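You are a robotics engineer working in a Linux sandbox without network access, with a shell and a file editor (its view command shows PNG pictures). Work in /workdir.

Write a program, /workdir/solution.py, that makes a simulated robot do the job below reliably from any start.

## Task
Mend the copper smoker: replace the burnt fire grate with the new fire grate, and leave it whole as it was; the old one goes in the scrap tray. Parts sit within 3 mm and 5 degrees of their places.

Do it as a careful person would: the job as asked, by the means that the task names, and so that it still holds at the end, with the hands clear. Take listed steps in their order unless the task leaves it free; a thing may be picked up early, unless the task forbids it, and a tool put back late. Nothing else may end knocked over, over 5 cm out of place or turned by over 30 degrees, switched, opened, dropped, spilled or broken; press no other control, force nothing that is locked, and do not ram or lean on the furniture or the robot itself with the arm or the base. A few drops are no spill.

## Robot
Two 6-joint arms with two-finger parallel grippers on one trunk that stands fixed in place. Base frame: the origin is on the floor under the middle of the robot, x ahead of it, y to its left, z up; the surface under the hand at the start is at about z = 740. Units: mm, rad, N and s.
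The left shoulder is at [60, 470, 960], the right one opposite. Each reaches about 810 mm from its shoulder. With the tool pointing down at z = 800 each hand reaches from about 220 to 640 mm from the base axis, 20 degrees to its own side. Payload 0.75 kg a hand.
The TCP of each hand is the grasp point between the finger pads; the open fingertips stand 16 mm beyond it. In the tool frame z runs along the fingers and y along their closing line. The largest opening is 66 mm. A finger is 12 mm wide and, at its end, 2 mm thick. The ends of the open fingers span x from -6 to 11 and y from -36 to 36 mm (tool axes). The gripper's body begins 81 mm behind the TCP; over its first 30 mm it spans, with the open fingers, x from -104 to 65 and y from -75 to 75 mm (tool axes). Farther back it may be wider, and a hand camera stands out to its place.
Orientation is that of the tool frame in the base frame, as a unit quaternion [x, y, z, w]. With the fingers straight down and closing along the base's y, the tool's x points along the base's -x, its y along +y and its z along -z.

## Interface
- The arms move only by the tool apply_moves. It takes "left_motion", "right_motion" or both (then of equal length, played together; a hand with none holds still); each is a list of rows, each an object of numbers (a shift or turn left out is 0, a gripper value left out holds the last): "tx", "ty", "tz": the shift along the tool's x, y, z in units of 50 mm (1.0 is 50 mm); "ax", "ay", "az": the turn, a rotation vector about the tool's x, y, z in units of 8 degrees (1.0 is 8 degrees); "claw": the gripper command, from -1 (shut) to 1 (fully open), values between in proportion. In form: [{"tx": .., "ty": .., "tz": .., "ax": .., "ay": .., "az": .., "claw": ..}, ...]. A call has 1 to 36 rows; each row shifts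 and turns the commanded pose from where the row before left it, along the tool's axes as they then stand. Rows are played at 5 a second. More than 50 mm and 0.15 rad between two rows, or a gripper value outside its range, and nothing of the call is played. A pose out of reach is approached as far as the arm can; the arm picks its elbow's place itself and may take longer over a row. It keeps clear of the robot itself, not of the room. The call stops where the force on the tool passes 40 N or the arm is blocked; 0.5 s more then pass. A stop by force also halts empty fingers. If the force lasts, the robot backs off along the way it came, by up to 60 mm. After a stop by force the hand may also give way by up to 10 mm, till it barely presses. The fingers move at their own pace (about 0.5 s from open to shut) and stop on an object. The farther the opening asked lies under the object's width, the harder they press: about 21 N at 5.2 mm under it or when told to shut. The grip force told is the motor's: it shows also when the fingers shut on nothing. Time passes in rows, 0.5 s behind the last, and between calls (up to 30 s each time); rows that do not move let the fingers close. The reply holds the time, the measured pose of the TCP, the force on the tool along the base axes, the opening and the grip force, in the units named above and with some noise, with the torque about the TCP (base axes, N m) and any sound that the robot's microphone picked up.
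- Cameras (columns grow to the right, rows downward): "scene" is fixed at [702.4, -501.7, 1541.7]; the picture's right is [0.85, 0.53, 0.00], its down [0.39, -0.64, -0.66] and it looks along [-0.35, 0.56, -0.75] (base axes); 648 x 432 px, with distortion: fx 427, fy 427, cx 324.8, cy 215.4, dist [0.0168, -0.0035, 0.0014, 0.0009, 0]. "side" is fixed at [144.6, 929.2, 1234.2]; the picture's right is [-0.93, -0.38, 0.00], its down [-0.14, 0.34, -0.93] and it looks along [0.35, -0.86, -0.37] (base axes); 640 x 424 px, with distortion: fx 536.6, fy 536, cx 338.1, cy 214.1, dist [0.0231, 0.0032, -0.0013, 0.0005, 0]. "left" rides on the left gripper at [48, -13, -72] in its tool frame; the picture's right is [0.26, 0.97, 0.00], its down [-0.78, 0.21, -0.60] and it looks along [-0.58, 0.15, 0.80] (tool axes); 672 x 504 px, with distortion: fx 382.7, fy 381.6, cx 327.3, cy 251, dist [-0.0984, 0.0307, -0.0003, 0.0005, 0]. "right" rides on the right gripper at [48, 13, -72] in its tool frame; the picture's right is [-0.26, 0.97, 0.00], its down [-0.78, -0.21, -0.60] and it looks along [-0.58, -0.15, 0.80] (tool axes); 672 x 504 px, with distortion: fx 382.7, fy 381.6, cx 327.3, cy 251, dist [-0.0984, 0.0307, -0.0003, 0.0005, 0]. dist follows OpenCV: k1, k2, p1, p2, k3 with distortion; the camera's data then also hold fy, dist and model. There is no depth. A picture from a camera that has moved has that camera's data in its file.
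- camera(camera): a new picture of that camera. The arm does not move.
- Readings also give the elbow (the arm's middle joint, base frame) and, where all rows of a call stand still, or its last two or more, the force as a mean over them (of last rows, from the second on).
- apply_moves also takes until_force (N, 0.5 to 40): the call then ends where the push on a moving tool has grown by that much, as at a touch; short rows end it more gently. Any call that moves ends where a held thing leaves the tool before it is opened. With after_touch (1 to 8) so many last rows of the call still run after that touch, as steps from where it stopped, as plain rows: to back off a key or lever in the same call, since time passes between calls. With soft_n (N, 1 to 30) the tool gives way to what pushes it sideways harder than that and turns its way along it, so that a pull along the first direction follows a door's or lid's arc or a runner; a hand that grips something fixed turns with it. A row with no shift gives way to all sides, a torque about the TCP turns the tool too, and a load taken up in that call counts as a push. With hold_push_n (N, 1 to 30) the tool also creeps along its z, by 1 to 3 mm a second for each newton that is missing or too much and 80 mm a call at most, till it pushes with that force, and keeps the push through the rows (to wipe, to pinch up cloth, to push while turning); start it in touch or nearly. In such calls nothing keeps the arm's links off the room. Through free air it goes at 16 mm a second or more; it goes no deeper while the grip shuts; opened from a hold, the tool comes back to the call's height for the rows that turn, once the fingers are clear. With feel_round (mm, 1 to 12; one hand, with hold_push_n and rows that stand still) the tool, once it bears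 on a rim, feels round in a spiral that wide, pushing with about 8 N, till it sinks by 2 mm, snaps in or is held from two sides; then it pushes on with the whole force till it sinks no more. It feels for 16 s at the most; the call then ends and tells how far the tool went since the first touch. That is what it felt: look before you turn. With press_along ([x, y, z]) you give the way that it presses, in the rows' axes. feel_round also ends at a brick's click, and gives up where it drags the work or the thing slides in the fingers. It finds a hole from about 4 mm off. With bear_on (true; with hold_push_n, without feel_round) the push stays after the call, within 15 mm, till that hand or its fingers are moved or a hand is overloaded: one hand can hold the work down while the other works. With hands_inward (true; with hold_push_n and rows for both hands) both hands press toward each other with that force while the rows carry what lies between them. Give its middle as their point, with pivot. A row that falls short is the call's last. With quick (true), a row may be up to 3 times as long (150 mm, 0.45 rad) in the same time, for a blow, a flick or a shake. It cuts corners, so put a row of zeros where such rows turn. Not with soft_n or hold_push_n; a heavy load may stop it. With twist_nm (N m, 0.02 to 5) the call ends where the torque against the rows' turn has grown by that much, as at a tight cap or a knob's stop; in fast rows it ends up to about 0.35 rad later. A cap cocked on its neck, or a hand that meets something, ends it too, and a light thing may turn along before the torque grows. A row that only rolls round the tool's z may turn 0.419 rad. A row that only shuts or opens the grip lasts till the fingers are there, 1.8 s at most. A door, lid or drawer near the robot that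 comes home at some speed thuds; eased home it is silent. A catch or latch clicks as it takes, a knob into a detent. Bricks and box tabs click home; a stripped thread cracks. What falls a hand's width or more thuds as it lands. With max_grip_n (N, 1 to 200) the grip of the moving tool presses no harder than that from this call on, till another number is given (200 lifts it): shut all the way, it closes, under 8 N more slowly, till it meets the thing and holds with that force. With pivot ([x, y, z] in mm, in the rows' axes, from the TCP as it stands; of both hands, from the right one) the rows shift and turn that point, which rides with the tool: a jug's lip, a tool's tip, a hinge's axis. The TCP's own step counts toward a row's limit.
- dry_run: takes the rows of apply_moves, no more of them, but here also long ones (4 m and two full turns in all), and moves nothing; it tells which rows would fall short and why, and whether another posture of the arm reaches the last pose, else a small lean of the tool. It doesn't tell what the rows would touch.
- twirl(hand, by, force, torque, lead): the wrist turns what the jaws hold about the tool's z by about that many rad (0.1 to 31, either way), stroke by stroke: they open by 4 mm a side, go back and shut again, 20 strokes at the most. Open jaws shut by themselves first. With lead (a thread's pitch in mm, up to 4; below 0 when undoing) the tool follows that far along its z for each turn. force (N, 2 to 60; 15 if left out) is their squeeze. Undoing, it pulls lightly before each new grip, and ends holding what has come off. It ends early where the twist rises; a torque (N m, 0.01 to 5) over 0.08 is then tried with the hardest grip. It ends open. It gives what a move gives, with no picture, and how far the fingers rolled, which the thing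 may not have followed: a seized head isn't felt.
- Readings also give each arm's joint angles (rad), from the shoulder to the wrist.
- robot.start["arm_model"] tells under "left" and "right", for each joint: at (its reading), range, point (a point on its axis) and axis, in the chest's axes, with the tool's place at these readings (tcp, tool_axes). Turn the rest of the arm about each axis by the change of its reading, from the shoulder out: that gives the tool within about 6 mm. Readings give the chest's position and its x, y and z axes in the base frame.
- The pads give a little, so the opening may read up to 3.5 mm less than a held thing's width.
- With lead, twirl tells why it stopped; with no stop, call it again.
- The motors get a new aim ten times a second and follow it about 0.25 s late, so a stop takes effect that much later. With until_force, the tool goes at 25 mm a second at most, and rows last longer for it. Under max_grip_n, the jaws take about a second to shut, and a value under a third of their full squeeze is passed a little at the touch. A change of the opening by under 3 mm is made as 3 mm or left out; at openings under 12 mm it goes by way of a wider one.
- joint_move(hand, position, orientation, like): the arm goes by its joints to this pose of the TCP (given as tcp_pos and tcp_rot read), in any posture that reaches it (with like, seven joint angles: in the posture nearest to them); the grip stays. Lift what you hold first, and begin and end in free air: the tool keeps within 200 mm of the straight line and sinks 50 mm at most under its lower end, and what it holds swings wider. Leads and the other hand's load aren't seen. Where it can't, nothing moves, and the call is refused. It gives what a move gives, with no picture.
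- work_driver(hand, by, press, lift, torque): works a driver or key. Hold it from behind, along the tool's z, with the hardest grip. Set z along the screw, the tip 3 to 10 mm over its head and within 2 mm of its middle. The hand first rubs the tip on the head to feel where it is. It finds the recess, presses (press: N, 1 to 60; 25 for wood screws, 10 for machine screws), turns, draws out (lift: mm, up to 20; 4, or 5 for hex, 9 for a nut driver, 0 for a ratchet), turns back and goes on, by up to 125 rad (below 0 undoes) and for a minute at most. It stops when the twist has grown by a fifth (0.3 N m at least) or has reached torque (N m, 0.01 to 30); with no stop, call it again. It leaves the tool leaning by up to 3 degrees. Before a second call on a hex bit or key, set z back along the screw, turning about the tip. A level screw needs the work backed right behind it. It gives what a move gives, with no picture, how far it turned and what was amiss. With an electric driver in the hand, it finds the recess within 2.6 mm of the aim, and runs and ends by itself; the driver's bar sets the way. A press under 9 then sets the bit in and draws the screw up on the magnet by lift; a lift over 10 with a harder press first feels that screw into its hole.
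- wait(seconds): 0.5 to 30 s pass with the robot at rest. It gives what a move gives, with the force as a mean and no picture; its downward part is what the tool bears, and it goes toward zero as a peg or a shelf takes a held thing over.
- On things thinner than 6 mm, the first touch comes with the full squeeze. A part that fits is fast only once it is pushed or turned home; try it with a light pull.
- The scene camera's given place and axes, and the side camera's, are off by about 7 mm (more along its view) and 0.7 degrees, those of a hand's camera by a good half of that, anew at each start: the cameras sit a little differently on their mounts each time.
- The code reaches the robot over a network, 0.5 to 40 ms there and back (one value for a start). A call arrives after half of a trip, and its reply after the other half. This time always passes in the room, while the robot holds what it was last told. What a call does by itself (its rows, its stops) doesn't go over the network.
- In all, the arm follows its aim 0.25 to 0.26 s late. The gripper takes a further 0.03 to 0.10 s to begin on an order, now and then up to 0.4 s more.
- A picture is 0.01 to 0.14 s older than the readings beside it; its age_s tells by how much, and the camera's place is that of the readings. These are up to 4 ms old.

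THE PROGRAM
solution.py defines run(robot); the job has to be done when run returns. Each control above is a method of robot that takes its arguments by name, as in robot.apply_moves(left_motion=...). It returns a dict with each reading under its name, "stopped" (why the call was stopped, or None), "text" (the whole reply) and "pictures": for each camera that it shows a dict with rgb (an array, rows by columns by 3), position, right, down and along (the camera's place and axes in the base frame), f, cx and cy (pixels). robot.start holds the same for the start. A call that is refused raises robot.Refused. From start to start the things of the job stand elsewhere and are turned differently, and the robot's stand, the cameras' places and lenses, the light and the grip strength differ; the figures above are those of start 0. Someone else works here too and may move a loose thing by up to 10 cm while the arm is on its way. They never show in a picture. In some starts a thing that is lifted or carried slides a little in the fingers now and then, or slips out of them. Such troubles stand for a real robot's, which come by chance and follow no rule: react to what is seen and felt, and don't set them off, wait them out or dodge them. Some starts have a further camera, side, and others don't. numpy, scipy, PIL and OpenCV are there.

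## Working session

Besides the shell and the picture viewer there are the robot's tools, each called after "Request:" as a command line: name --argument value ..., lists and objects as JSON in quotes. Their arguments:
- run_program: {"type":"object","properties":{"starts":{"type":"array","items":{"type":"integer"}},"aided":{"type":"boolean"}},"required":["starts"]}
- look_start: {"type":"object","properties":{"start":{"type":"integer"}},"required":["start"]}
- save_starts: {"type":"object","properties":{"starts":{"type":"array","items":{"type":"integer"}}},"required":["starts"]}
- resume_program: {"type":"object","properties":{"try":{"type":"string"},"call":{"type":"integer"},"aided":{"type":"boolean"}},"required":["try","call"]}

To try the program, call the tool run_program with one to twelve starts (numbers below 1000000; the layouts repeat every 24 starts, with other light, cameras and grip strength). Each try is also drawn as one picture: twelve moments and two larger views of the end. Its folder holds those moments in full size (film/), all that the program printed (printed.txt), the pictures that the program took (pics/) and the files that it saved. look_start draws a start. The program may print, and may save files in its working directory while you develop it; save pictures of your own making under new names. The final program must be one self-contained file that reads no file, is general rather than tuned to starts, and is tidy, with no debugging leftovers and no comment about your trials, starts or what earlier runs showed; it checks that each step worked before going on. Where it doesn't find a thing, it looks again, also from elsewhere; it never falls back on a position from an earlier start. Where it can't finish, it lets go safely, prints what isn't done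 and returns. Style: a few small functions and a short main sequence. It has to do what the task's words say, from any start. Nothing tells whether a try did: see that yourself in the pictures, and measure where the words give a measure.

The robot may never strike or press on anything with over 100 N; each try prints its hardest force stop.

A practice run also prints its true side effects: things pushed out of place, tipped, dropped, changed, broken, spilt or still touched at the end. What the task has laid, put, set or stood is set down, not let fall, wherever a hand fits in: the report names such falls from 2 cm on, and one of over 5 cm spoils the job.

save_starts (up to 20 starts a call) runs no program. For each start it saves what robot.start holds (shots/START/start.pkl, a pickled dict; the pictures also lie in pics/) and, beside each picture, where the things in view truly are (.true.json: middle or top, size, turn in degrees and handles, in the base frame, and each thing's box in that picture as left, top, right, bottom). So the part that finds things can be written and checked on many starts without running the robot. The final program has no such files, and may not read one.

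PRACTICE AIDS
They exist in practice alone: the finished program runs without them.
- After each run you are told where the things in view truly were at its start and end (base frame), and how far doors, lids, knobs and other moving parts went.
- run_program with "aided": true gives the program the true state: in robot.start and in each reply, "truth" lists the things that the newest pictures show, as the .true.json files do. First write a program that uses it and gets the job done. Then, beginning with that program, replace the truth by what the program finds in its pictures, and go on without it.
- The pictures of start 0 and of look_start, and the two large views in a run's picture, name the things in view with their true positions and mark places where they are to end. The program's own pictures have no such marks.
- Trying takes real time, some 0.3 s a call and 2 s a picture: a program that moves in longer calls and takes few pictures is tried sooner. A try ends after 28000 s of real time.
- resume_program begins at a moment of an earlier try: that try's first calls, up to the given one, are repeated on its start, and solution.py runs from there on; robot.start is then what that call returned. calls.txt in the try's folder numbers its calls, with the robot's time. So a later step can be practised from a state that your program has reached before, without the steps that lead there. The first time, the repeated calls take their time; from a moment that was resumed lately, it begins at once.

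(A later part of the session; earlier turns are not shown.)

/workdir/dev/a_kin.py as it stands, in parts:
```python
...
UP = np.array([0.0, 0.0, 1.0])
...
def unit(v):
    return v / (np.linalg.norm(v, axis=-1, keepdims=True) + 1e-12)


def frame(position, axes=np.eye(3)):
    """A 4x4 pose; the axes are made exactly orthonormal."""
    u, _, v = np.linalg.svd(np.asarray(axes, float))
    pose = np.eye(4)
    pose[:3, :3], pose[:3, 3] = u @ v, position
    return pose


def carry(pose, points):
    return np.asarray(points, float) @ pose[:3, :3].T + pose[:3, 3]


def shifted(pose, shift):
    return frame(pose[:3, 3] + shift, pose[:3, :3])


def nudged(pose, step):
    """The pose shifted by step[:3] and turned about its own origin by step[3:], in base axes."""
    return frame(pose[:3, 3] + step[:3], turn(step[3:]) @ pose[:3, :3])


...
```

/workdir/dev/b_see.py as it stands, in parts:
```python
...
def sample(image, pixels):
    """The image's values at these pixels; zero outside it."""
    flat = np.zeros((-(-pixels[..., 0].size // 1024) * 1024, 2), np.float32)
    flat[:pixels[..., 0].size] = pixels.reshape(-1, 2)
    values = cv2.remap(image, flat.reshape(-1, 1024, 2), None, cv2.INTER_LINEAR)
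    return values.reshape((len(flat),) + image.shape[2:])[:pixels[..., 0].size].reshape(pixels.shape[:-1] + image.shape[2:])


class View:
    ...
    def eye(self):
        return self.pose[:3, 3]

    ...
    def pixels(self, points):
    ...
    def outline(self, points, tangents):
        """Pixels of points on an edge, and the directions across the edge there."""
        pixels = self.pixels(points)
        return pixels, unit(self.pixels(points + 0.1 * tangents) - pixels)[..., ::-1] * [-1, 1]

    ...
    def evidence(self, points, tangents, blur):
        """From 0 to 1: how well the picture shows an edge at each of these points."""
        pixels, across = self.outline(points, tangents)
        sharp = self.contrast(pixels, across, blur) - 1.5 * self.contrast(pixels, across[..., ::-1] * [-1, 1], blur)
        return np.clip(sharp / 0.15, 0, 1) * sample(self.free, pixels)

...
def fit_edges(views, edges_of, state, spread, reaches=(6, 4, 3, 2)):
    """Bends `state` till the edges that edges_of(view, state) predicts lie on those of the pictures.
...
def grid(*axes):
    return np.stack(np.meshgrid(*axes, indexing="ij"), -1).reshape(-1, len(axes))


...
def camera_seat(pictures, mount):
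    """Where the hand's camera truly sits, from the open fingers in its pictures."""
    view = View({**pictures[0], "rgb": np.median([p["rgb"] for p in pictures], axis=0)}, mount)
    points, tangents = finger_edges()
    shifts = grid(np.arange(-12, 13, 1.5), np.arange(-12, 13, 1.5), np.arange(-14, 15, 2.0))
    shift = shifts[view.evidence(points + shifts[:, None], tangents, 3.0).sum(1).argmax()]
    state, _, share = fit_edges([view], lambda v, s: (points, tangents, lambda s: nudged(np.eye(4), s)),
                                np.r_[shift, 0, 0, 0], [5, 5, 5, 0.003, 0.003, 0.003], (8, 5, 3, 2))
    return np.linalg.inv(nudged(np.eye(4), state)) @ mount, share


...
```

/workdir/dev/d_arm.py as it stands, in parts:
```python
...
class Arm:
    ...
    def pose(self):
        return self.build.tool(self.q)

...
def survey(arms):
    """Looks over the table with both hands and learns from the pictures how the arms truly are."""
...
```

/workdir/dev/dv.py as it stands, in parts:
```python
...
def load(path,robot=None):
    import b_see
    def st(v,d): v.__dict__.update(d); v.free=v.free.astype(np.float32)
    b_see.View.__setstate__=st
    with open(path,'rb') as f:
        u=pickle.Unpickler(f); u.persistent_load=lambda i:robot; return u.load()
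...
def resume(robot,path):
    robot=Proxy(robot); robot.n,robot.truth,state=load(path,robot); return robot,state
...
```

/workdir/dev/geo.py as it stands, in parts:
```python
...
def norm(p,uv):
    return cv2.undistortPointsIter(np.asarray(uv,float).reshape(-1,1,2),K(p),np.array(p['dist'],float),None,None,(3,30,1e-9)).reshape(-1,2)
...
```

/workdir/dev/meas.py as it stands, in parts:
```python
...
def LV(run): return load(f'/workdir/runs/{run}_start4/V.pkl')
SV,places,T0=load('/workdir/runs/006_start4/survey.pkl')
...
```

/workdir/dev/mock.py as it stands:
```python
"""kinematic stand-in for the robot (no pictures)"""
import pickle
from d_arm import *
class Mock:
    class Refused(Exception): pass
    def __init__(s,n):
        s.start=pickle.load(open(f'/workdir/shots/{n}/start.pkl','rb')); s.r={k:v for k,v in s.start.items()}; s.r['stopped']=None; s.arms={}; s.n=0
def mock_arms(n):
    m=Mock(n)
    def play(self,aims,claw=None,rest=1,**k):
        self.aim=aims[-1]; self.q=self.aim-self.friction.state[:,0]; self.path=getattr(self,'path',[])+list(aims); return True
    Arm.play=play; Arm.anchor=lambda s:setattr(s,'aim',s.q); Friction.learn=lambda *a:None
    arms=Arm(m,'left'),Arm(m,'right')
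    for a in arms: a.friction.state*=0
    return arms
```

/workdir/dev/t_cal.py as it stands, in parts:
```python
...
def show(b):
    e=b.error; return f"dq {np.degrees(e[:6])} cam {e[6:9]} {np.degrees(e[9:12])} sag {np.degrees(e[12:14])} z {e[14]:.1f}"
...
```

Request:
run_program --starts '[0,1,2,5,9,10,13,15,17,18,22,23]' --aided true

```text
start 0: the program ran to its end; ended at 103 s after 52 calls; force stops 0; side effects: none; picture: runs/013_start0/film.png
truly, at the start (base frame, mm): copper smoker middle [449.0, 131.0, 807.0], turned -14.0 degrees; new fire grate middle [640.0, 37.0, 810.0], turned -177.0 degrees; smoker funnel top middle [417.0, 139.0, 905.0], turned -14.0 degrees; scrap tray top [436.0, -190.0, 744.0], turned -81.0 degrees; scrap tray middle [436.0, -190.0, 757.0], turned -81.0 degrees; smoker leaflet middle [669.0, 363.0, 873.0], turned -88.0 degrees
truly, at the end (base frame, mm): copper smoker middle [449.0, 131.0, 807.0], turned -14.0 degrees; new fire grate middle [640.0, 37.0, 810.0], turned -177.0 degrees; smoker funnel top middle [417.0, 139.0, 905.0], turned -14.0 degrees; scrap tray top [436.0, -190.0, 744.0], turned -81.0 degrees; smoker leaflet middle [669.0, 363.0, 873.0], turned -88.0 degrees; scrap tray middle [436.0, -190.0, 757.0], turned -81.0 degrees
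seat 0.9818582144653593 [ 3.82 -3.26  1.45  0.    0.   -0.  ]
seat 1.0 [ 5.28 -0.14 -4.83  0.    0.   -0.  ]
pts 301 level 29 miss 0.19673058208542943 play [0.11 0.08 0.11] [0.01 0.01 0.01] [ 13  85  72  26  76  90  96  52 116  32  79  74   0   7   0  24  24  49  40  52  10  38  33  38]
dq [-1.    0.14  0.01  1.43  1.79  2.11] cam [-0.14  0.19 -0.02] [-0.03 -0.15 -0.02] sag [ 0.2  -0.02] z 0.1
[[ 0.05 -0.93 -0.34  0.13  0.02  0.11]
 [ 0.16  0.75  0.51  0.18  0.27  0.21]]
dq [ 1.43  0.83 -1.18 -3.11  1.    2.79] cam [-0.25  0.09 -0.03] [-0.1  -0.04  0.03] sag [ 0.31 -0.18] z -1.2
[[-0.08 -0.8  -0.63  0.05  0.15 -0.  ]
 [ 0.17  0.68  0.28  0.13  0.25  0.31]]
CHECKPOINT /workdir/runs/013_start0 52

start 1: the program ran to its end; ended at 104 s after 52 calls; force stops 0; side effects: none; picture: runs/013_start1/film.png
truly, at the start (base frame, mm): copper smoker middle [465.0, 276.0, 807.0], turned -37.0 degrees; new fire grate middle [363.0, 82.0, 810.0], turned 118.0 degrees; spark screen middle [438.0, 296.0, 898.0], turned -37.0 degrees; smoker funnel top middle [438.0, 296.0, 905.0], turned -37.0 degrees; scrap tray top [488.0, -165.0, 744.0], turned -54.0 degrees; scrap tray middle [488.0, -165.0, 757.0], turned -54.0 degrees; smoker leaflet middle [684.0, 472.0, 873.0], turned -89.0 degrees
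truly, at the end (base frame, mm): copper smoker middle [465.0, 276.0, 807.0], turned -37.0 degrees; new fire grate middle [363.0, 82.0, 810.0], turned 118.0 degrees; smoker funnel top middle [438.0, 296.0, 905.0], turned -37.0 degrees; scrap tray top [488.0, -165.0, 744.0], turned -54.0 degrees; smoker leaflet middle [684.0, 472.0, 873.0], turned -89.0 degrees; scrap tray middle [488.0, -165.0, 757.0], turned -54.0 degrees
seat 0.975 [-2.52  0.91 -1.96  0.   -0.   -0.01]
seat 1.0 [ 4.72  2.51 -6.54  0.    0.   -0.  ]
pts 369 level 36 miss 0.16549508309315789 play [0.15 0.11 0.11] [0.02 0.02 0.02] [ 12  77  87  95  47  72  71  81 111  66 160  75   4  13  14  58  13  70  35  76  18  56  68  26]
dq [-0.89 -0.29  0.11  3.01 -0.41  3.93] cam [-0.45 -0.22 -0.19] [-0.27 -0.39 -0.04] sag [-0.1  -0.09] z 3.1
[[-0.08 -0.79 -0.26  0.04 -0.06  0.  ]
 [ 0.16  0.8   0.37  0.11  0.19  0.19]]
dq [ 0.01 -0.12  0.1  -0.21  0.41 -0.3 ] cam [-0.26  0.01 -0.05] [ 0.13 -0.17 -0.  ] sag [0.03 0.14] z 0.0
[[-0.03 -1.1  -0.19 -0.   -0.17 -0.04]
 [ 0.14  0.81  0.45  0.15  0.11  0.3 ]]
CHECKPOINT /workdir/runs/013_start1 52

start 2: the program ran to its end; ended at 104 s after 52 calls; force stops 0; side effects: none; picture: runs/013_start2/film.png
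truly, at the start (base frame, mm): copper smoker middle [356.0, 168.0, 807.0], turned 46.0 degrees; new fire grate middle [577.0, 206.0, 810.0], turned -117.0 degrees; fuel cartridge middle [333.0, 144.0, 829.0], turned 46.0 degrees; spark screen middle [333.0, 144.0, 898.0], turned 46.0 degrees; smoker funnel top middle [333.0, 144.0, 905.0], turned 46.0 degrees; scrap tray top [384.0, -132.0, 744.0], turned -77.0 degrees; scrap tray middle [384.0, -132.0, 757.0], turned -77.0 degrees
truly, at the end (base frame, mm): copper smoker middle [356.0, 168.0, 807.0], turned 46.0 degrees; new fire grate middle [577.0, 206.0, 810.0], turned -117.0 degrees; spark screen middle [333.0, 144.0, 898.0], turned 46.0 degrees; smoker funnel top middle [333.0, 144.0, 905.0], turned 46.0 degrees; scrap tray top [384.0, -132.0, 744.0], turned -77.0 degrees; scrap tray middle [384.0, -132.0, 757.0], turned -77.0 degrees; smoker leaflet middle [612.0, 604.0, 873.0], turned -83.0 degrees
seat 1.0 [-2.26  2.14  5.68  0.    0.   -0.  ]
seat 1.0 [-2.21 -0.3   0.18  0.   -0.   -0.  ]
pts 579 level 304 miss 0.23812118091664675 play [0.16 0.21 0.16] [0.04 0.02 0.02] [ 39  39  67  84 125 143 126 134 110  94 112 139   4  45  33 124  63 120 157 125  65 154 166  80]
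dq [ 0.43  0.5  -0.77 -2.91  0.76  0.86] cam [-0.34  0.44  0.05] [ 0.04  0.21 -0.01] sag [ 0.37 -0.33] z -0.4
[[ 0.16 -0.73 -0.35 -0.09  0.03  0.12]
 [ 0.11  0.74  0.38  0.14  0.13  0.12]]
dq [ 0.71  0.28 -0.25 -0.81 -1.91 -1.43] cam [-0.31  0.14 -0.03] [-0.09 -0.11 -0.02] sag [0.13 0.02] z 0.8
[[ 0.04 -1.04 -0.13 -0.03 -0.03 -0.01]
 [ 0.13  0.77  0.31  0.19  0.18  0.09]]
CHECKPOINT /workdir/runs/013_start2 52

start 5: the program ran to its end; ended at 104 s after 52 calls; force stops 0; side effects: none; picture: runs/013_start5/film.png
truly, at the start (base frame, mm): copper smoker middle [342.0, 122.0, 807.0], turned -51.0 degrees; new fire grate middle [501.0, 194.0, 810.0], turned -69.0 degrees; fuel cartridge middle [321.0, 148.0, 829.0], turned -51.0 degrees; spark screen middle [321.0, 148.0, 898.0], turned -51.0 degrees; smoker funnel top middle [321.0, 148.0, 905.0], turned -51.0 degrees; scrap tray top [538.0, -242.0, 744.0], turned -118.0 degrees; scrap tray middle [538.0, -242.0, 757.0], turned -118.0 degrees; smoker leaflet middle [602.0, 491.0, 873.0], turned -87.0 degrees
truly, at the end (base frame, mm): copper smoker middle [342.0, 122.0, 807.0], turned -51.0 degrees; new fire grate middle [501.0, 194.0, 810.0], turned -69.0 degrees; spark screen middle [321.0, 148.0, 898.0], turned -51.0 degrees; smoker funnel top middle [321.0, 148.0, 905.0], turned -51.0 degrees; scrap tray top [538.0, -242.0, 744.0], turned -118.0 degrees; smoker leaflet middle [602.0, 491.0, 873.0], turned -87.0 degrees
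seat 1.0 [ 0.13  1.21  0.92 -0.    0.    0.  ]
seat 1.0 [-0.88  0.5   7.69 -0.   -0.    0.  ]
pts 616 level 261 miss 0.23393041431338019 play [0.21 0.19 0.17] [0.04 0.03 0.02] [ 24  72  78 134 124 121 123 136 125 112 138 158   9  54  60 133 110 135 104  98  77 129 118 115]
dq [-1.51  0.08  0.2   5.02 -0.25 -0.26] cam [-0.44  0.06 -0.19] [-0.23  0.13  0.  ] sag [-0.13  0.28] z 1.9
[[-0.03 -0.74 -0.29  0.12 -0.07  0.02]
 [ 0.14  0.74  0.46  0.12  0.18  0.29]]
dq [ 0.89  0.14 -0.02 -3.1   0.61 -0.86] cam [-0.45  0.54 -0.1 ] [ 0.07 -0.28 -0.01] sag [-0.14  0.15] z -0.9
[[ 0.01 -1.02 -0.4  -0.05  0.06 -0.06]
 [ 0.1   0.86  0.25  0.22  0.17  0.22]]
CHECKPOINT /workdir/runs/013_start5 52

start 9: the program ran to its end; ended at 103 s after 52 calls; force stops 0; side effects: none; picture: runs/013_start9/film.png
truly, at the start (base frame, mm): copper smoker middle [477.0, 93.0, 807.0], turned -28.0 degrees; new fire grate middle [420.0, -101.0, 810.0], turned 51.0 degrees; smoker funnel top middle [447.0, 108.0, 905.0], turned -28.0 degrees; scrap tray top [459.0, -267.0, 744.0], turned -100.0 degrees; scrap tray middle [459.0, -267.0, 757.0], turned -100.0 degrees; label feeder middle [431.0, 980.0, 777.0], turned -90.0 degrees
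truly, at the end (base frame, mm): copper smoker middle [477.0, 93.0, 807.0], turned -28.0 degrees; new fire grate middle [420.0, -101.0, 810.0], turned 51.0 degrees; smoker funnel top middle [447.0, 108.0, 905.0], turned -28.0 degrees; scrap tray top [459.0, -267.0, 744.0], turned -100.0 degrees; scrap tray middle [459.0, -267.0, 757.0], turned -100.0 degrees
seat 1.0 [-3.48  0.52 -0.82  0.    0.   -0.  ]
seat 1.0 [-0.39 -1.69 -1.09 -0.   -0.    0.  ]
pts 571 level 140 miss 0.20530223133958353 play [0.16 0.15 0.08] [0.02 0.02 0.02] [ 11  81  75  49  92  92  83  80 129  70 100  89  12  68  92 134 107 102 115 131 116 129 140 109]
dq [-0.56  0.44 -0.23  2.33 -0.65  0.12] cam [-0.4   0.39 -0.14] [ 0.16 -0.02 -0.  ] sag [ 0.21 -0.01] z 3.0
[[ 0.03 -1.14 -0.13  0.05 -0.03  0.08]
 [ 0.16  0.68  0.38  0.16  0.2   0.24]]
dq [ 0.95  0.23 -0.13 -3.82 -0.06  4.23] cam [-0.49  0.29 -0.06] [ 0.07 -0.16  0.04] sag [ 0.08 -0.04] z 0.0
[[-0.08 -0.92 -0.24  0.06  0.03 -0.1 ]
 [ 0.16  0.88  0.42  0.19  0.14  0.22]]
CHECKPOINT /workdir/runs/013_start9 52

start 10: the program ran to its end; ended at 104 s after 52 calls; force stops 0; side effects: none; picture: runs/013_start10/film.png
truly, at the start (base frame, mm): copper smoker middle [526.0, 95.0, 807.0], turned -11.0 degrees; new fire grate middle [310.0, -28.0, 810.0], turned -52.0 degrees; smoker funnel top middle [493.0, 102.0, 905.0], turned -11.0 degrees; scrap tray top [447.0, -269.0, 744.0], turned -95.0 degrees; scrap tray middle [447.0, -269.0, 757.0], turned -95.0 degrees
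truly, at the end (base frame, mm): copper smoker middle [526.0, 95.0, 807.0], turned -11.0 degrees; new fire grate middle [310.0, -28.0, 810.0], turned -52.0 degrees; smoker funnel top middle [493.0, 102.0, 905.0], turned -11.0 degrees; scrap tray top [447.0, -269.0, 744.0], turned -95.0 degrees; scrap tray middle [447.0, -269.0, 757.0], turned -95.0 degrees; smoker leaflet middle [697.0, 405.0, 873.0], turned -96.0 degrees
seat 1.0 [ 4.46  1.98 -4.43  0.    0.   -0.  ]
seat 1.0 [ 3.14 -4.1   0.76 -0.    0.    0.  ]
pts 511 level 132 miss 0.2082794098072685 play [0.13 0.11 0.13] [0.02 0.02 0.02] [  9  89  70  74  73 104 133  81  91  36 110  47  11  47  62 158  63 131 105 100  81 133 101 110]
dq [ 0.84  0.44 -0.42 -0.83 -1.57  2.79] cam [-0.02  0.23  0.  ] [-0.21 -0.13 -0.03] sag [0.12 0.01] z 1.0
[[ 0.07 -0.78 -0.27 -0.01  0.02  0.23]
 [ 0.15  0.81  0.48  0.13  0.13  0.18]]
dq [-0.38  0.22  0.16 -0.39  0.14  1.08] cam [-0.28  0.34 -0.17] [-0.27 -0.02  0.01] sag [ 0.09 -0.04] z 1.6
[[-0.03 -0.97 -0.23 -0.09 -0.14 -0.07]
 [ 0.15  0.95  0.44  0.17  0.14  0.06]]
CHECKPOINT /workdir/runs/013_start10 52

start 13: the program ran to its end; ended at 104 s after 52 calls; force stops 0; side effects: none; picture: runs/013_start13/film.png
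truly, at the start (base frame, mm): copper smoker middle [369.0, 215.0, 807.0], turned -23.0 degrees; new fire grate middle [359.0, -7.0, 810.0], turned 26.0 degrees; spark screen middle [338.0, 228.0, 898.0], turned -23.0 degrees; smoker funnel top middle [338.0, 228.0, 905.0], turned -23.0 degrees; scrap tray top [477.0, -265.0, 744.0], turned -106.0 degrees; scrap tray middle [477.0, -265.0, 757.0], turned -106.0 degrees; smoker leaflet middle [686.0, 265.0, 873.0], turned -81.0 degrees
truly, at the end (base frame, mm): copper smoker middle [369.0, 215.0, 807.0], turned -23.0 degrees; new fire grate middle [359.0, -7.0, 810.0], turned 26.0 degrees; fuel cartridge middle [338.0, 228.0, 829.0], turned -23.0 degrees; spark screen middle [338.0, 228.0, 898.0], turned -23.0 degrees; smoker funnel top middle [338.0, 228.0, 905.0], turned -23.0 degrees; scrap tray top [477.0, -265.0, 744.0], turned -106.0 degrees; scrap tray middle [477.0, -265.0, 757.0], turned -106.0 degrees; smoker leaflet middle [686.0, 265.0, 873.0], turned -81.0 degrees
seat 1.0 [ 7.37  3.73  1.77  0.    0.   -0.  ]
seat 1.0 [ 5.56  3.45 -5.53 -0.    0.   -0.  ]
pts 642 level 112 miss 0.20312100298079017 play [0.15 0.13 0.11] [0.02 0.02 0.02] [  9  86 106 103  84 159 151 129 152  94 148 134  13  28  31 131  81 136 137 176  86 172 175 104]
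dq [-0.69  0.27 -0.36  1.76  0.   -2.55] cam [-0.54  0.08 -0.18] [ 0.12 -0.09  0.03] sag [0.06 0.07] z 0.1
[[ 0.02 -0.74 -0.3  -0.02  0.06 -0.07]
 [ 0.2   0.65  0.21  0.07  0.25  0.14]]
dq [ 0.45  0.3  -0.21 -1.44 -0.64 -3.09] cam [-0.55  0.24 -0.12] [-0.08  0.01 -0.03] sag [ 0.23 -0.06] z -0.6
[[-0.05 -0.84 -0.45 -0.03  0.01 -0.15]
 [ 0.17  0.91  0.43  0.18  0.2   0.25]]
CHECKPOINT /workdir/runs/013_start13 52

start 15: the program ran to its end; ended at 103 s after 52 calls; force stops 0; side effects: none; picture: runs/013_start15/film.png
truly, at the start (base frame, mm): copper smoker middle [428.0, 56.0, 807.0], turned 15.0 degrees; new fire grate middle [534.0, -170.0, 810.0], turned 17.0 degrees; smoker funnel top middle [396.0, 48.0, 905.0], turned 15.0 degrees; scrap tray top [446.0, -405.0, 744.0], turned -93.0 degrees; scrap tray middle [446.0, -405.0, 757.0], turned -93.0 degrees
truly, at the end (base frame, mm): copper smoker middle [428.0, 56.0, 807.0], turned 15.0 degrees; new fire grate middle [534.0, -170.0, 810.0], turned 17.0 degrees; smoker funnel top middle [396.0, 48.0, 905.0], turned 15.0 degrees; scrap tray top [446.0, -405.0, 744.0], turned -93.0 degrees; smoker leaflet middle [681.0, 301.0, 873.0], turned -81.0 degrees; scrap tray middle [446.0, -405.0, 757.0], turned -93.0 degrees
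seat 1.0 [-3.42 -0.61  3.26 -0.   -0.    0.  ]
seat 1.0 [-1.33 -0.85  0.61 -0.    0.    0.  ]
pts 604 level 147 miss 0.2328340041835925 play [0.19 0.23 0.16] [0.02 0.03 0.03] [ 16  91  97  39  79 109 104  58 125  72 103 111  13  60  67 115 123 109  98 161 125 140 157 166]
dq [-1.78 -0.64  0.35  3.39  2.26 -0.73] cam [-0.55  0.42 -0.11] [ 0.08 -0.07  0.01] sag [-0.17  0.15] z -2.2
[[-0.02 -1.08 -0.08  0.04  0.    0.03]
 [ 0.11  0.64  0.41  0.19  0.21  0.17]]
dq [-0.14 -0.15  0.31  2.32 -1.56 -2.4 ] cam [-0.32  0.23 -0.09] [-0.08 -0.05 -0.02] sag [0.17 0.09] z -1.6
[[ 0.   -0.9  -0.63  0.09  0.34  0.12]
 [ 0.16  0.8   0.48  0.22  0.3   0.27]]
CHECKPOINT /workdir/runs/013_start15 52

start 17: the program ran to its end; ended at 103 s after 52 calls; force stops 0; side effects: none; picture: runs/013_start17/film.png
truly, at the start (base frame, mm): copper smoker middle [372.0, 154.0, 807.0], turned -5.0 degrees; new fire grate middle [252.0, -3.0, 810.0], turned 174.0 degrees; smoker funnel top middle [339.0, 157.0, 905.0], turned -5.0 degrees; scrap tray top [387.0, -143.0, 744.0], turned -94.0 degrees; scrap tray middle [387.0, -143.0, 757.0], turned -94.0 degrees; smoker leaflet middle [527.0, 553.0, 873.0], turned -100.0 degrees
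truly, at the end (base frame, mm): copper smoker middle [372.0, 154.0, 807.0], turned -5.0 degrees; new fire grate middle [252.0, -3.0, 810.0], turned 174.0 degrees; spark screen middle [339.0, 157.0, 898.0], turned -5.0 degrees; smoker funnel top middle [339.0, 157.0, 905.0], turned -5.0 degrees; scrap tray top [387.0, -143.0, 744.0], turned -94.0 degrees; smoker leaflet middle [527.0, 553.0, 873.0], turned -100.0 degrees; scrap tray middle [387.0, -143.0, 757.0], turned -94.0 degrees
seat 1.0 [-3.12 -2.48 -0.37 -0.   -0.    0.  ]
seat 1.0 [ 0.72  3.27  6.26 -0.    0.    0.  ]
pts 439 level 197 miss 0.21710508798033532 play [0.12 0.16 0.14] [0.02 0.01 0.02] [ 22  46  78 106  62 111  76 103  92  79  91 105   6  23  34  75  55  89 102  73  41  96  92  46]
dq [ 0.01  0.28 -0.51  3.26 -2.5   0.98] cam [-0.39  0.3  -0.02] [-0.12 -0.21 -0.01] sag [ 0.1  -0.01] z -1.3
[[ 0.05 -0.81 -0.45 -0.    0.04  0.03]
 [ 0.19  0.78  0.45  0.16  0.29  0.07]]
dq [-1.1  -0.3   0.61 -0.1   0.83  0.  ] cam [-0.37  0.2  -0.16] [ 0.03 -0.07  0.  ] sag [-0.09  0.16] z -0.1
[[-0.08 -0.92 -0.37  0.01 -0.02 -0.01]
 [ 0.13  0.79  0.37  0.11  0.22  0.15]]
CHECKPOINT /workdir/runs/013_start17 52

start 18: the program ran to its end; ended at 103 s after 52 calls; force stops 0; side effects: none; picture: runs/013_start18/film.png
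truly, at the start (base frame, mm): copper smoker middle [444.0, 216.0, 807.0], turned -26.0 degrees; new fire grate middle [597.0, 40.0, 810.0], turned 45.0 degrees; smoker funnel top middle [413.0, 230.0, 905.0], turned -26.0 degrees; scrap tray top [411.0, -15.0, 744.0], turned -169.0 degrees; scrap tray middle [411.0, -15.0, 757.0], turned -169.0 degrees
truly, at the end (base frame, mm): copper smoker middle [444.0, 216.0, 807.0], turned -26.0 degrees; new fire grate middle [597.0, 40.0, 810.0], turned 45.0 degrees; spark screen middle [413.0, 230.0, 898.0], turned -26.0 degrees; smoker funnel top middle [413.0, 230.0, 905.0], turned -26.0 degrees; scrap tray top [411.0, -15.0, 744.0], turned -169.0 degrees
seat 0.9995285441535794 [ 2.45  1.19 -6.22  0.    0.   -0.  ]
seat 1.0 [-2.88  0.16  1.55 -0.   -0.    0.  ]
pts 396 level 75 miss 0.2027020236662905 play [0.14 0.07 0.11] [0.02 0.01 0.02] [  6  70  56  70  63  84  76  71 111  54 124  80   3  26  29  63  49  91  79  73  47  71  71  80]
dq [-0.31  0.46 -0.72  1.24  0.24 -1.91] cam [-0.16  0.1  -0.02] [-0.13  0.1   0.02] sag [ 0.32 -0.21] z -1.8
[[-0.06 -0.88 -0.33  0.1   0.01  0.06]
 [ 0.13  0.71  0.47  0.11  0.22  0.16]]
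dq [ 1.12  0.39  0.02 -3.45 -0.5   3.2 ] cam [-0.15  0.24 -0.15] [ 0.01 -0.15  0.03] sag [0.02 0.17] z 1.1
[[ 0.01 -0.86 -0.23 -0.05 -0.08  0.11]
 [ 0.1   0.83  0.38  0.27  0.17  0.2 ]]
CHECKPOINT /workdir/runs/013_start18 52

start 22: the program ran to its end; ended at 104 s after 52 calls; force stops 0; side effects: none; picture: runs/013_start22/film.png
truly, at the start (base frame, mm): copper smoker middle [318.0, 121.0, 807.0], turned -75.0 degrees; new fire grate middle [558.0, -11.0, 810.0], turned -88.0 degrees; smoker funnel top middle [309.0, 153.0, 905.0], turned -75.0 degrees; scrap tray top [365.0, -189.0, 744.0], turned 74.0 degrees; scrap tray middle [365.0, -189.0, 757.0], turned 74.0 degrees; smoker leaflet middle [527.0, 346.0, 873.0], turned -94.0 degrees; dry lavender tin middle [690.0, -200.0, 790.0], turned -102.0 degrees
truly, at the end (base frame, mm): copper smoker middle [318.0, 121.0, 807.0], turned -75.0 degrees; new fire grate middle [558.0, -11.0, 810.0], turned -88.0 degrees; fuel cartridge middle [309.0, 153.0, 829.0], turned -75.0 degrees; spark screen middle [309.0, 153.0, 898.0], turned -75.0 degrees; smoker funnel top middle [309.0, 153.0, 905.0], turned -75.0 degrees; scrap tray top [365.0, -189.0, 744.0], turned 74.0 degrees; smoker leaflet middle [527.0, 346.0, 873.0], turned -94.0 degrees; scrap tray middle [365.0, -189.0, 757.0], turned 74.0 degrees
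seat 1.0 [-3.1  -0.23  4.19  0.   -0.   -0.  ]
seat 0.9583333333333334 [ 1.47  2.92 -2.96 -0.01 -0.    0.01]
pts 805 level 161 miss 0.18165664898711964 play [0.16 0.18 0.12] [0.02 0.02 0.02] [ 46 126 196 199 248 166 157 144 235 161 190 229  10  36  62 146 111 115 112 101  94 125 122 129]
dq [-0.36  0.52 -0.27 -0.2   1.5  -0.5 ] cam [-0.73 -0.05 -0.12] [ 0.06 -0.26  0.  ] sag [ 0.23 -0.17] z 1.5
[[-0.15 -0.86 -0.34  0.07 -0.01 -0.06]
 [ 0.18  0.81  0.39  0.12  0.14  0.21]]
dq [ 0.85  0.18 -0.21 -1.21 -0.73  2.57] cam [-0.65 -0.04 -0.03] [-0.2   0.02  0.02] sag [ 0.26 -0.19] z -0.0
[[-0.1  -0.92 -0.39  0.03  0.07  0.01]
 [ 0.13  0.89  0.41  0.11  0.13  0.25]]
CHECKPOINT /workdir/runs/013_start22 52

start 23: the program ran to its end; ended at 104 s after 52 calls; force stops 0; side effects: none; picture: runs/013_start23/film.png
truly, at the start (base frame, mm): copper smoker middle [425.0, 55.0, 807.0], turned 5.0 degrees; new fire grate middle [434.0, -157.0, 810.0], turned -68.0 degrees; smoker funnel top middle [391.0, 52.0, 905.0], turned 5.0 degrees; scrap tray top [458.0, -358.0, 744.0], turned -80.0 degrees; scrap tray middle [458.0, -358.0, 757.0], turned -80.0 degrees
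truly, at the end (base frame, mm): copper smoker middle [425.0, 55.0, 807.0], turned 5.0 degrees; new fire grate middle [434.0, -157.0, 810.0], turned -68.0 degrees; smoker funnel top middle [391.0, 52.0, 905.0], turned 5.0 degrees; scrap tray top [458.0, -358.0, 744.0], turned -80.0 degrees; smoker leaflet middle [672.0, 369.0, 873.0], turned -102.0 degrees; scrap tray middle [458.0, -358.0, 757.0], turned -80.0 degrees
seat 1.0 [-0.8   1.44  2.19  0.   -0.   -0.  ]
seat 1.0 [-3.4   0.3   4.93 -0.    0.    0.  ]
pts 550 level 73 miss 0.1877096568261989 play [0.13 0.11 0.14] [0.02 0.02 0.02] [ 27  89  99  45 116  88 124  77 134  50 134  77  14  52  80 115  96  96  96  86 113 108 106 131]
dq [-0.34  0.31  0.18 -0.   -0.94 -2.72] cam [-0.27  0.22 -0.08] [-0.11 -0.23  0.03] sag [0.19 0.04] z 1.4
[[-0.11 -0.91 -0.1   0.15 -0.12 -0.08]
 [ 0.16  0.75  0.47  0.11  0.16  0.29]]
dq [-0.3   0.2  -0.18  1.38 -1.51 -0.57] cam [-0.35 -0.08 -0.04] [ 0.04  0.08 -0.01] sag [ 0.3  -0.16] z -0.7
[[ 0.   -1.   -0.28 -0.05 -0.05  0.19]
 [ 0.16  0.84  0.31  0.17  0.19  0.26]]
CHECKPOINT /workdir/runs/013_start23 52
```

```bash
cd /workdir
cd dev; cat > e_part.py <<'E'
from d_arm import *


# ---------------------------------------------------------------- round parts

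class Thing:
    """Something round about its own z, which starts at its foot.

    `outline` runs round its wall as (radius, height); `rings` are the circles that show as edges."""

    def __init__(self, name, outline, rings):
        self.name, self.outline, self.rings = name, np.array(outline, float), np.array(rings, float)
        self.radius, self.height = self.outline.max(0)
        self.pose = None

    @property
    def place(self):
        return self.pose[:3, 3]

    def hides(self, points, eye):
        """Which of these points its wall hides from the eye; all in its own axes."""
        (r0, z0), (r1, z1) = self.outline[:-1].T, self.outline[1:].T
        z1 = np.where(z1 == z0, z0 - 0.05, z1)
        slope, ray = (r1 - r0) / (z1 - z0), eye - points
        wall, rise = r0 + slope * (points[:, 2:] - z0), slope * ray[:, 2:]
        a = (ray[:, :2] ** 2).sum(1, keepdims=True) - rise ** 2
        b = (ray[:, :2] * points[:, :2]).sum(1, keepdims=True) - rise * wall
        spare = b * b - a * ((points[:, :2] ** 2).sum(1, keepdims=True) - wall ** 2)
        t = (np.array([-1, 1])[:, None, None] * np.sqrt(np.abs(spare)) - b) / (a + 1e-12)
        along = (points[:, 2:] + t * ray[:, 2:] - z0) / (z1 - z0)
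        far = t * np.linalg.norm(ray, axis=1, keepdims=True) > 1.0
        return ((spare > 0) & far & (t < 1) & (along >= 0) & (along <= 1)).any((0, 2))

    def edges(self, pose, eye, others=(), pitch=3.0):
        """Points and tangents, in its own axes, of the rings and side lines that the eye sees when it has this pose."""
        own = carry(np.linalg.inv(pose), eye)
        points, tangents, clear = [], [], []
        for r, z in self.rings:
            angle = np.linspace(0, 2 * np.pi, int((r * 3 + 50) / pitch), endpoint=False)
            out = np.c_[np.cos(angle), np.sin(angle), 0 * angle]
            points.append(out * r + UP * z), tangents.append(np.cross(UP, out)), clear.append(0 * out)
        for (r0, z0), (r1, z1) in zip(self.outline, self.outline[1:]):
            cosine = (r0 + (own[2] - z0) * (r1 - r0) / max(z1 - z0, 1e-6)) / np.hypot(*own[:2])
            if z1 - z0 > 8 and abs(cosine) < 1:
                for angle in np.arctan2(own[1], own[0]) + np.arccos(cosine) * np.array([-1, 1]):
                    out = np.array([np.cos(angle), np.sin(angle), 0])
                    line = np.linspace(out * r0 + UP * z0, out * r1 + UP * z1, int((z1 - z0) / pitch / 1.5) + 3)[1:-1]
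                    points.append(line), tangents.append(0 * line + unit(out * (r1 - r0) + UP * (z1 - z0))), clear.append(0 * line + out * 0.3)
        points, tangents = np.vstack(points), np.vstack(tangents)
        hidden = self.hides(points + np.vstack(clear), own)
        for other in others:
            into = np.linalg.inv(other.pose)
            hidden |= other.hides(carry(into @ pose, points), carry(into, eye))
        return points[~hidden], tangents[~hidden]

    def fit(self, views, start, spread, others=(), reaches=(3, 2, 2)):
        """The pose near `start` that matches the pictures best, and the share of its edges that they show."""
        def pose_of(state):
            return start @ nudged(np.eye(4), np.r_[state, 0])

        state, self.cover, share = fit_edges(views, lambda v, s: (*self.edges(pose_of(s), v.eye, others), pose_of), np.zeros(5), spread, reaches)
        return pose_of(state), share

    def likeness(self, views, pose, shifts, step, others=()):
        """How well the pictures show it at each of these shifts from the pose, which lie `step` apart."""
        shown, seen = np.zeros(len(shifts)), np.zeros(len(shifts))
        tiles = np.unique(np.round(shifts / 70), axis=0, return_inverse=True)[1].ravel()
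        for tile in range(tiles.max() + 1):
            k = tiles == tile
            middle = shifts[k].mean(0)
            for view in views:
                if not sample(view.free, view.pixels(carry(pose, self.rings[:, 1:] * UP) + middle + np.array([[[0, 0, 0]], [[40, 0, 0]], [[-40, 0, 0]], [[0, 40, 0]], [[0, -40, 0]]]))).any():
                    continue
                points, tangents = self.edges(shifted(pose, middle), view.eye, others, 3 + step)
                if len(points):
                    points = carry(pose, points)
                    scale = view.focal[0] / np.linalg.norm(points + middle - view.eye, axis=1).mean()
                    blur = 1.5 ** np.clip(np.round(np.log(0.45 * step * scale) / np.log(1.5)), 0, 4)
                    evidence, free = view.evidence(points + shifts[k, None], tangents @ pose[:3, :3].T, blur)
                    shown[k] += evidence.sum(1)
                    seen[k] += free.sum(1)
        return shown / (seen + 0.25 * seen.max() + 1)

    def search(self, views, pose, reach, others=(), tries=5):
        """Looks for it upright within `reach` (x, y) of this pose. Returns the best pose and its share."""
        shifts, found = np.zeros((1, 3)), []
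        if max(reach) > 6:
            shifts = grid(np.arange(-reach[0], reach[0] + 1, 4), np.arange(-reach[1], reach[1] + 1, 4), [0])
            shifts = shifts[np.argsort(-self.likeness(views, pose, shifts, 4, others))]
        while len(shifts) and len(found) < tries:
            near = shifts[0] + grid(np.arange(-6, 6.1, 1), np.arange(-6, 6.1, 1), [-2, 0, 2])
            best = near[self.likeness(views, pose, near, 1, others).argmax()]
            found.append(self.fit(views, shifted(pose, best), [2, 2, 1, 0.003, 0.003], others))
            shifts = shifts[np.linalg.norm(shifts - shifts[0], axis=1) > 12]
        self.found = found
        return max(found, key=lambda f: f[1])


def make_things():
    grate = [(38, 17), (38, 20), (2.7, 20), (2.7, 120), (6.5, 124), (6.5, 138), (5, 140), (0, 140)]
    return dict(
        body=Thing("body", [(51, 0), (51, 4), (42.5, 4), (42.5, 94), (51, 94), (51, 97), (42.5, 97), (42.5, 105), (45.5, 105), (45.5, 108),
                            (42.5, 108), (42.5, 120), (41, 120), (41, 4), (0, 4)], [(41, 120), (42.5, 120), (45.5, 108), (51, 97)]),
        old=Thing("burnt grate", grate, [(38, 20), (6, 139)]),
        new=Thing("new grate", grate, [(38, 20), (6, 139)]),
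        liner=Thing("liner", [(38, 0), (38, 112), (35.5, 112), (35.5, 0)], [(38, 0), (38, 112), (35.5, 112), (35.5, 0)]),
        fuel=Thing("fuel cartridge", [(28, 0), (28, 130), (9.5, 130), (9.5, 0)], [(28, 0), (28, 130), (9.5, 130)]),
        screen=Thing("spark screen", [(31.5, 0), (31.5, 12), (7, 12), (7, 28), (0, 28)], [(31.5, 0), (31.5, 12), (7, 12), (6.5, 28)]),
        top=Thing("funnel top", [(45.3, 0), (45.3, 52), (12.5, 92), (12.5, 114), (10.5, 114), (10.5, 92)],
                  [(45.3, 0), (45.3, 52), (12.5, 92), (12.5, 114), (10.5, 114)]))
E
python3 - <<'E'
s=open('b_see.py').read()
s=s.replace('''        return np.clip(sharp / 0.15, 0, 1) * sample(self.free, pixels)''','''        free = sample(self.free, pixels)
        return np.clip(sharp / 0.15, 0, 1) * free, free''').replace("points + shifts[:, None], tangents, 3.0).sum(1)","points + shifts[:, None], tangents, 3.0)[0].sum(1)")
open('b_see.py','w').write(s)
E
cat > t_find.py <<'E'
import sys,time,glob
from e_part import *
from dv import *
for d in sys.argv[1:]:
    V,pl,T=load(d+'/survey.pkl'); th=make_things(); out=d[-8:]
    for k,n,z in (('top','smoker funnel top',848),('new','new fire grate',740)):
        t=time.time(); p,sh=th[k].search(V[::2],frame([460,50,z]),(260,400)); t=time.time()-t
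        others=sorted([f[1] for f in th[k].found])[::-1]
        q,sh2=th[k].fit(V,p,[3,3,3,.03,.03])
        out+=f" | {k} err {(q[:3,3]-[*T[n]['centre'][:2],z]).round(1)} tilt {np.degrees(q[:2,2]).round(2)} sh {sh:.2f} 2nd {others[1]:.2f} rank {np.argmax([f[1] for f in th[k].found])} t {t:.1f}"
    print(out,flush=True)
E
export OMP_NUM_THREADS=1; (python3 t_find.py runs/013_start{0,1,2,5,9,10} & python3 t_find.py runs/013_start{13,15,17,18,22,23}; wait)
```

```text
3_start0 | top err [-3.7  2.  -2.5] tilt [-0.13 -0.19] sh 0.58 2nd 0.34 rank 0 t 4.8 | new err [-3.1  4.2 -2.7] tilt [ 0.69 -0.45] sh 0.56 2nd 0.34 rank 0 t 3.3
_start13 | top err [ 2.3 -0.8 -1.9] tilt [0.27 0.16] sh 0.59 2nd 0.22 rank 0 t 4.9 | new err [ 3.6 -0.9 -3.4] tilt [-0.34 -0.26] sh 0.64 2nd 0.53 rank 0 t 3.5
3_start1 | top err [-0.1 -1.6  1.8] tilt [ 0.16 -0.27] sh 0.64 2nd 0.24 rank 0 t 4.8 | new err [ 1.3 -1.5 -0.3] tilt [-0.71  0.02] sh 0.65 2nd 0.43 rank 0 t 3.7
_start15 | top err [-2.4  2.5 -2.3] tilt [0.02 0.04] sh 0.62 2nd 0.32 rank 0 t 4.7 | new err [-0.6  6.4 -2.2] tilt [ 0.34 -0.19] sh 0.66 2nd 0.32 rank 0 t 3.5
3_start2 | top err [ 2.3  3.8 -1.8] tilt [-0.03 -0.07] sh 0.61 2nd 0.34 rank 0 t 4.5 | new err [ 1.4  6.4 -2.8] tilt [ 1.31 -0.22] sh 0.63 2nd 0.46 rank 0 t 3.3
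_start17 | top err [ 5.7 -7.3 -2.7] tilt [-0.09  0.01] sh 0.64 2nd 0.33 rank 0 t 4.7 | new err [ 3.4 -4.5  2.4] tilt [-0.28 -0.05] sh 0.55 2nd 0.25 rank 1 t 3.5
3_start5 | top err [-1.6 -4.2 -1.5] tilt [0.46 0.14] sh 0.58 2nd 0.32 rank 0 t 4.6 | new err [-2.5 -4.3 -1.3] tilt [ 0.47 -0.06] sh 0.66 2nd 0.34 rank 0 t 3.3
_start18 | top err [ 1.9 -1.5 -3.4] tilt [-0.03 -0.02] sh 0.62 2nd 0.25 rank 0 t 4.7 | new err [ 2.8 -1.3 -2. ] tilt [-0.91 -0.04] sh 0.53 2nd 0.29 rank 0 t 3.4
3_start9 | top err [ 2.3 -3.6 -1.1] tilt [-0.03 -0.03] sh 0.60 2nd 0.40 rank 0 t 4.4 | new err [ 0.2 -5.1 -2. ] tilt [0.64 0.66] sh 0.59 2nd 0.41 rank 0 t 3.3
_start22 | top err [-2.   1.1 -1. ] tilt [0.5 0.1] sh 0.64 2nd 0.20 rank 0 t 4.7 | new err [-1.5  3.2  1.8] tilt [0.03 0.05] sh 0.62 2nd 0.42 rank 0 t 3.2
_start10 | top err [ 3.8 -3.9 -2.2] tilt [ 0.13 -0.16] sh 0.60 2nd 0.39 rank 0 t 4.6 | new err [ 3.1 -2.4 -1.3] tilt [-0.7  -0.35] sh 0.59 2nd 0.40 rank 0 t 3.3
_start23 | top err [ 4.6  2.4 -2.5] tilt [ 0.13 -0.49] sh 0.55 2nd 0.32 rank 0 t 4.9 | new err [4.7 2.  0.6] tilt [ 0.12 -0.06] sh 0.56 2nd 0.40 rank 0 t 3.6
```

```bash
cd /workdir/dev; cat >> meas.py <<'E'
from e_part import *
def overlay(v,th,pose,others=(),up=3,size=None):
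    pts,_=th.edges(pose,v.eye,others,2.0); px=v.pixels(carry(pose,pts))
    ok=(px[:,0]>0)&(px[:,0]<672)&(px[:,1]>0)&(px[:,1]<504)
    if not ok.any(): return np.zeros((size or 600,size or 600,3),np.uint8)
    lo=px[ok].min(0)-10; hi=px[ok].max(0)+10; c=(lo+hi)/2; h=max(hi-lo)/2; size=size or 600; s=size/2/h
    M=np.array([[s,0,size/2-s*c[0]],[0,s,size/2-s*c[1]]])
    im=cv2.warpAffine(np.uint8(255*(v.rgb[...,::-1]/255.)**.75),M,(size,size),flags=cv2.INTER_CUBIC)
    fr=sample(v.free,px)
    for p,f in zip(px,fr): cv2.circle(im,tuple(np.int32(np.round(M@[*p,1]))),1,(0,255,0) if f>.9 else (0,0,255),-1)
    return im
def sheet(ims,cols,path='/workdir/v/m1.png'):
    ims=list(ims)+[ims[0]*0]*(-len(ims)%cols)
    cv2.imwrite(path,np.vstack([np.hstack(ims[i:i+cols]) for i in range(0,len(ims),cols)]))
E
OMP_NUM_THREADS=2 python3 - <<'E'
from meas import *
V6,V7,V8,V10,V11=[LV(r) for r in('006','007','008','010','011')]
th=make_things(); ims=[]
def do(k,vs,g,show,others=()):
    p,sh=th[k].search(vs,frame(g),(5,5),others); p,sh=th[k].fit(vs,p,[2,2,2,.02,.02],others); th[k].pose=p
    print(k,p[:3,3].round(2),np.degrees(p[:2,2]).round(2),round(sh,2),[round(th[k].fit([v],p,[.01]*3+[1e-4]*2,others,(2,))[1],2) for v in vs])
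    for i in show: ims.append(overlay(vs[i],th[k],p,others))
do('top',V6[:4],[377,158,848],[1,3])
th['body'].pose=frame([370.3,160.7,740]); th['liner'].pose=frame([370.3,160.7,764])
do('screen',V7[7:],[370,161,884],[2,5],[th['body'],th['liner']])
do('fuel',[v for v in V8 if v.tag=='cart'],[370,161,764],[2],[th['body'],th['liner']])
do('liner',[v for v in V8 if v.tag=='liner'],[370,161,764],[3],[th['body']])
do('body',[v for v in V11 if v.tag=='body'],[367,161,740],[2])
do('new',SV+V7[7:9],[428,-1,740],[-1,4])
sheet(ims,3)
E
```

```text
top [379.83 157.81 846.33] [ 0.54 -0.34] 0.62 [np.float64(0.74), np.float64(0.68), np.float64(0.63), np.float64(0.48)]
screen [374.04 158.57 884.71] [-0.4  -0.32] 0.57 [np.float64(0.51), np.float64(0.6), np.float64(0.62), np.float64(0.21), np.float64(0.0), np.float64(0.66), np.float64(0.62)]
fuel [374.24 157.71 764.14] [-0.05  0.3 ] 0.63 [np.float64(0.64), np.float64(0.91), np.float64(0.59), np.float64(0.48), np.float64(0.61)]
liner [373.76 157.19 763.54] [ 0.19 -0.22] 0.55 [np.float64(0.55), np.float64(0.65), np.float64(0.52), np.float64(0.51), np.float64(0.51)]
body [370.54 158.65 738.58] [-0.17  0.14] 0.56 [np.float64(0.62), np.float64(0.41), np.float64(0.65), np.float64(0.62), np.float64(0.51)]
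new [429.93  -1.45 738.44] [ 0.67 -0.27] 0.6 [np.float64(0.0), np.float64(0.47), np.float64(0.65), np.float64(0.75), np.float64(0.71), np.float64(0.49), np.float64(0.56), np.float64(0.49), np.float64(0.52), np.float64(0.78), np.float64(0.23), np.float64(0.49), np.float64(0.17), np.float64(0.69), np.float64(0.69), np.float64(0.62), np.float64(0.45), np.float64(0.6), np.float64(0.65), np.float64(0.68), np.float64(0.42), np.float64(0.64)]
```

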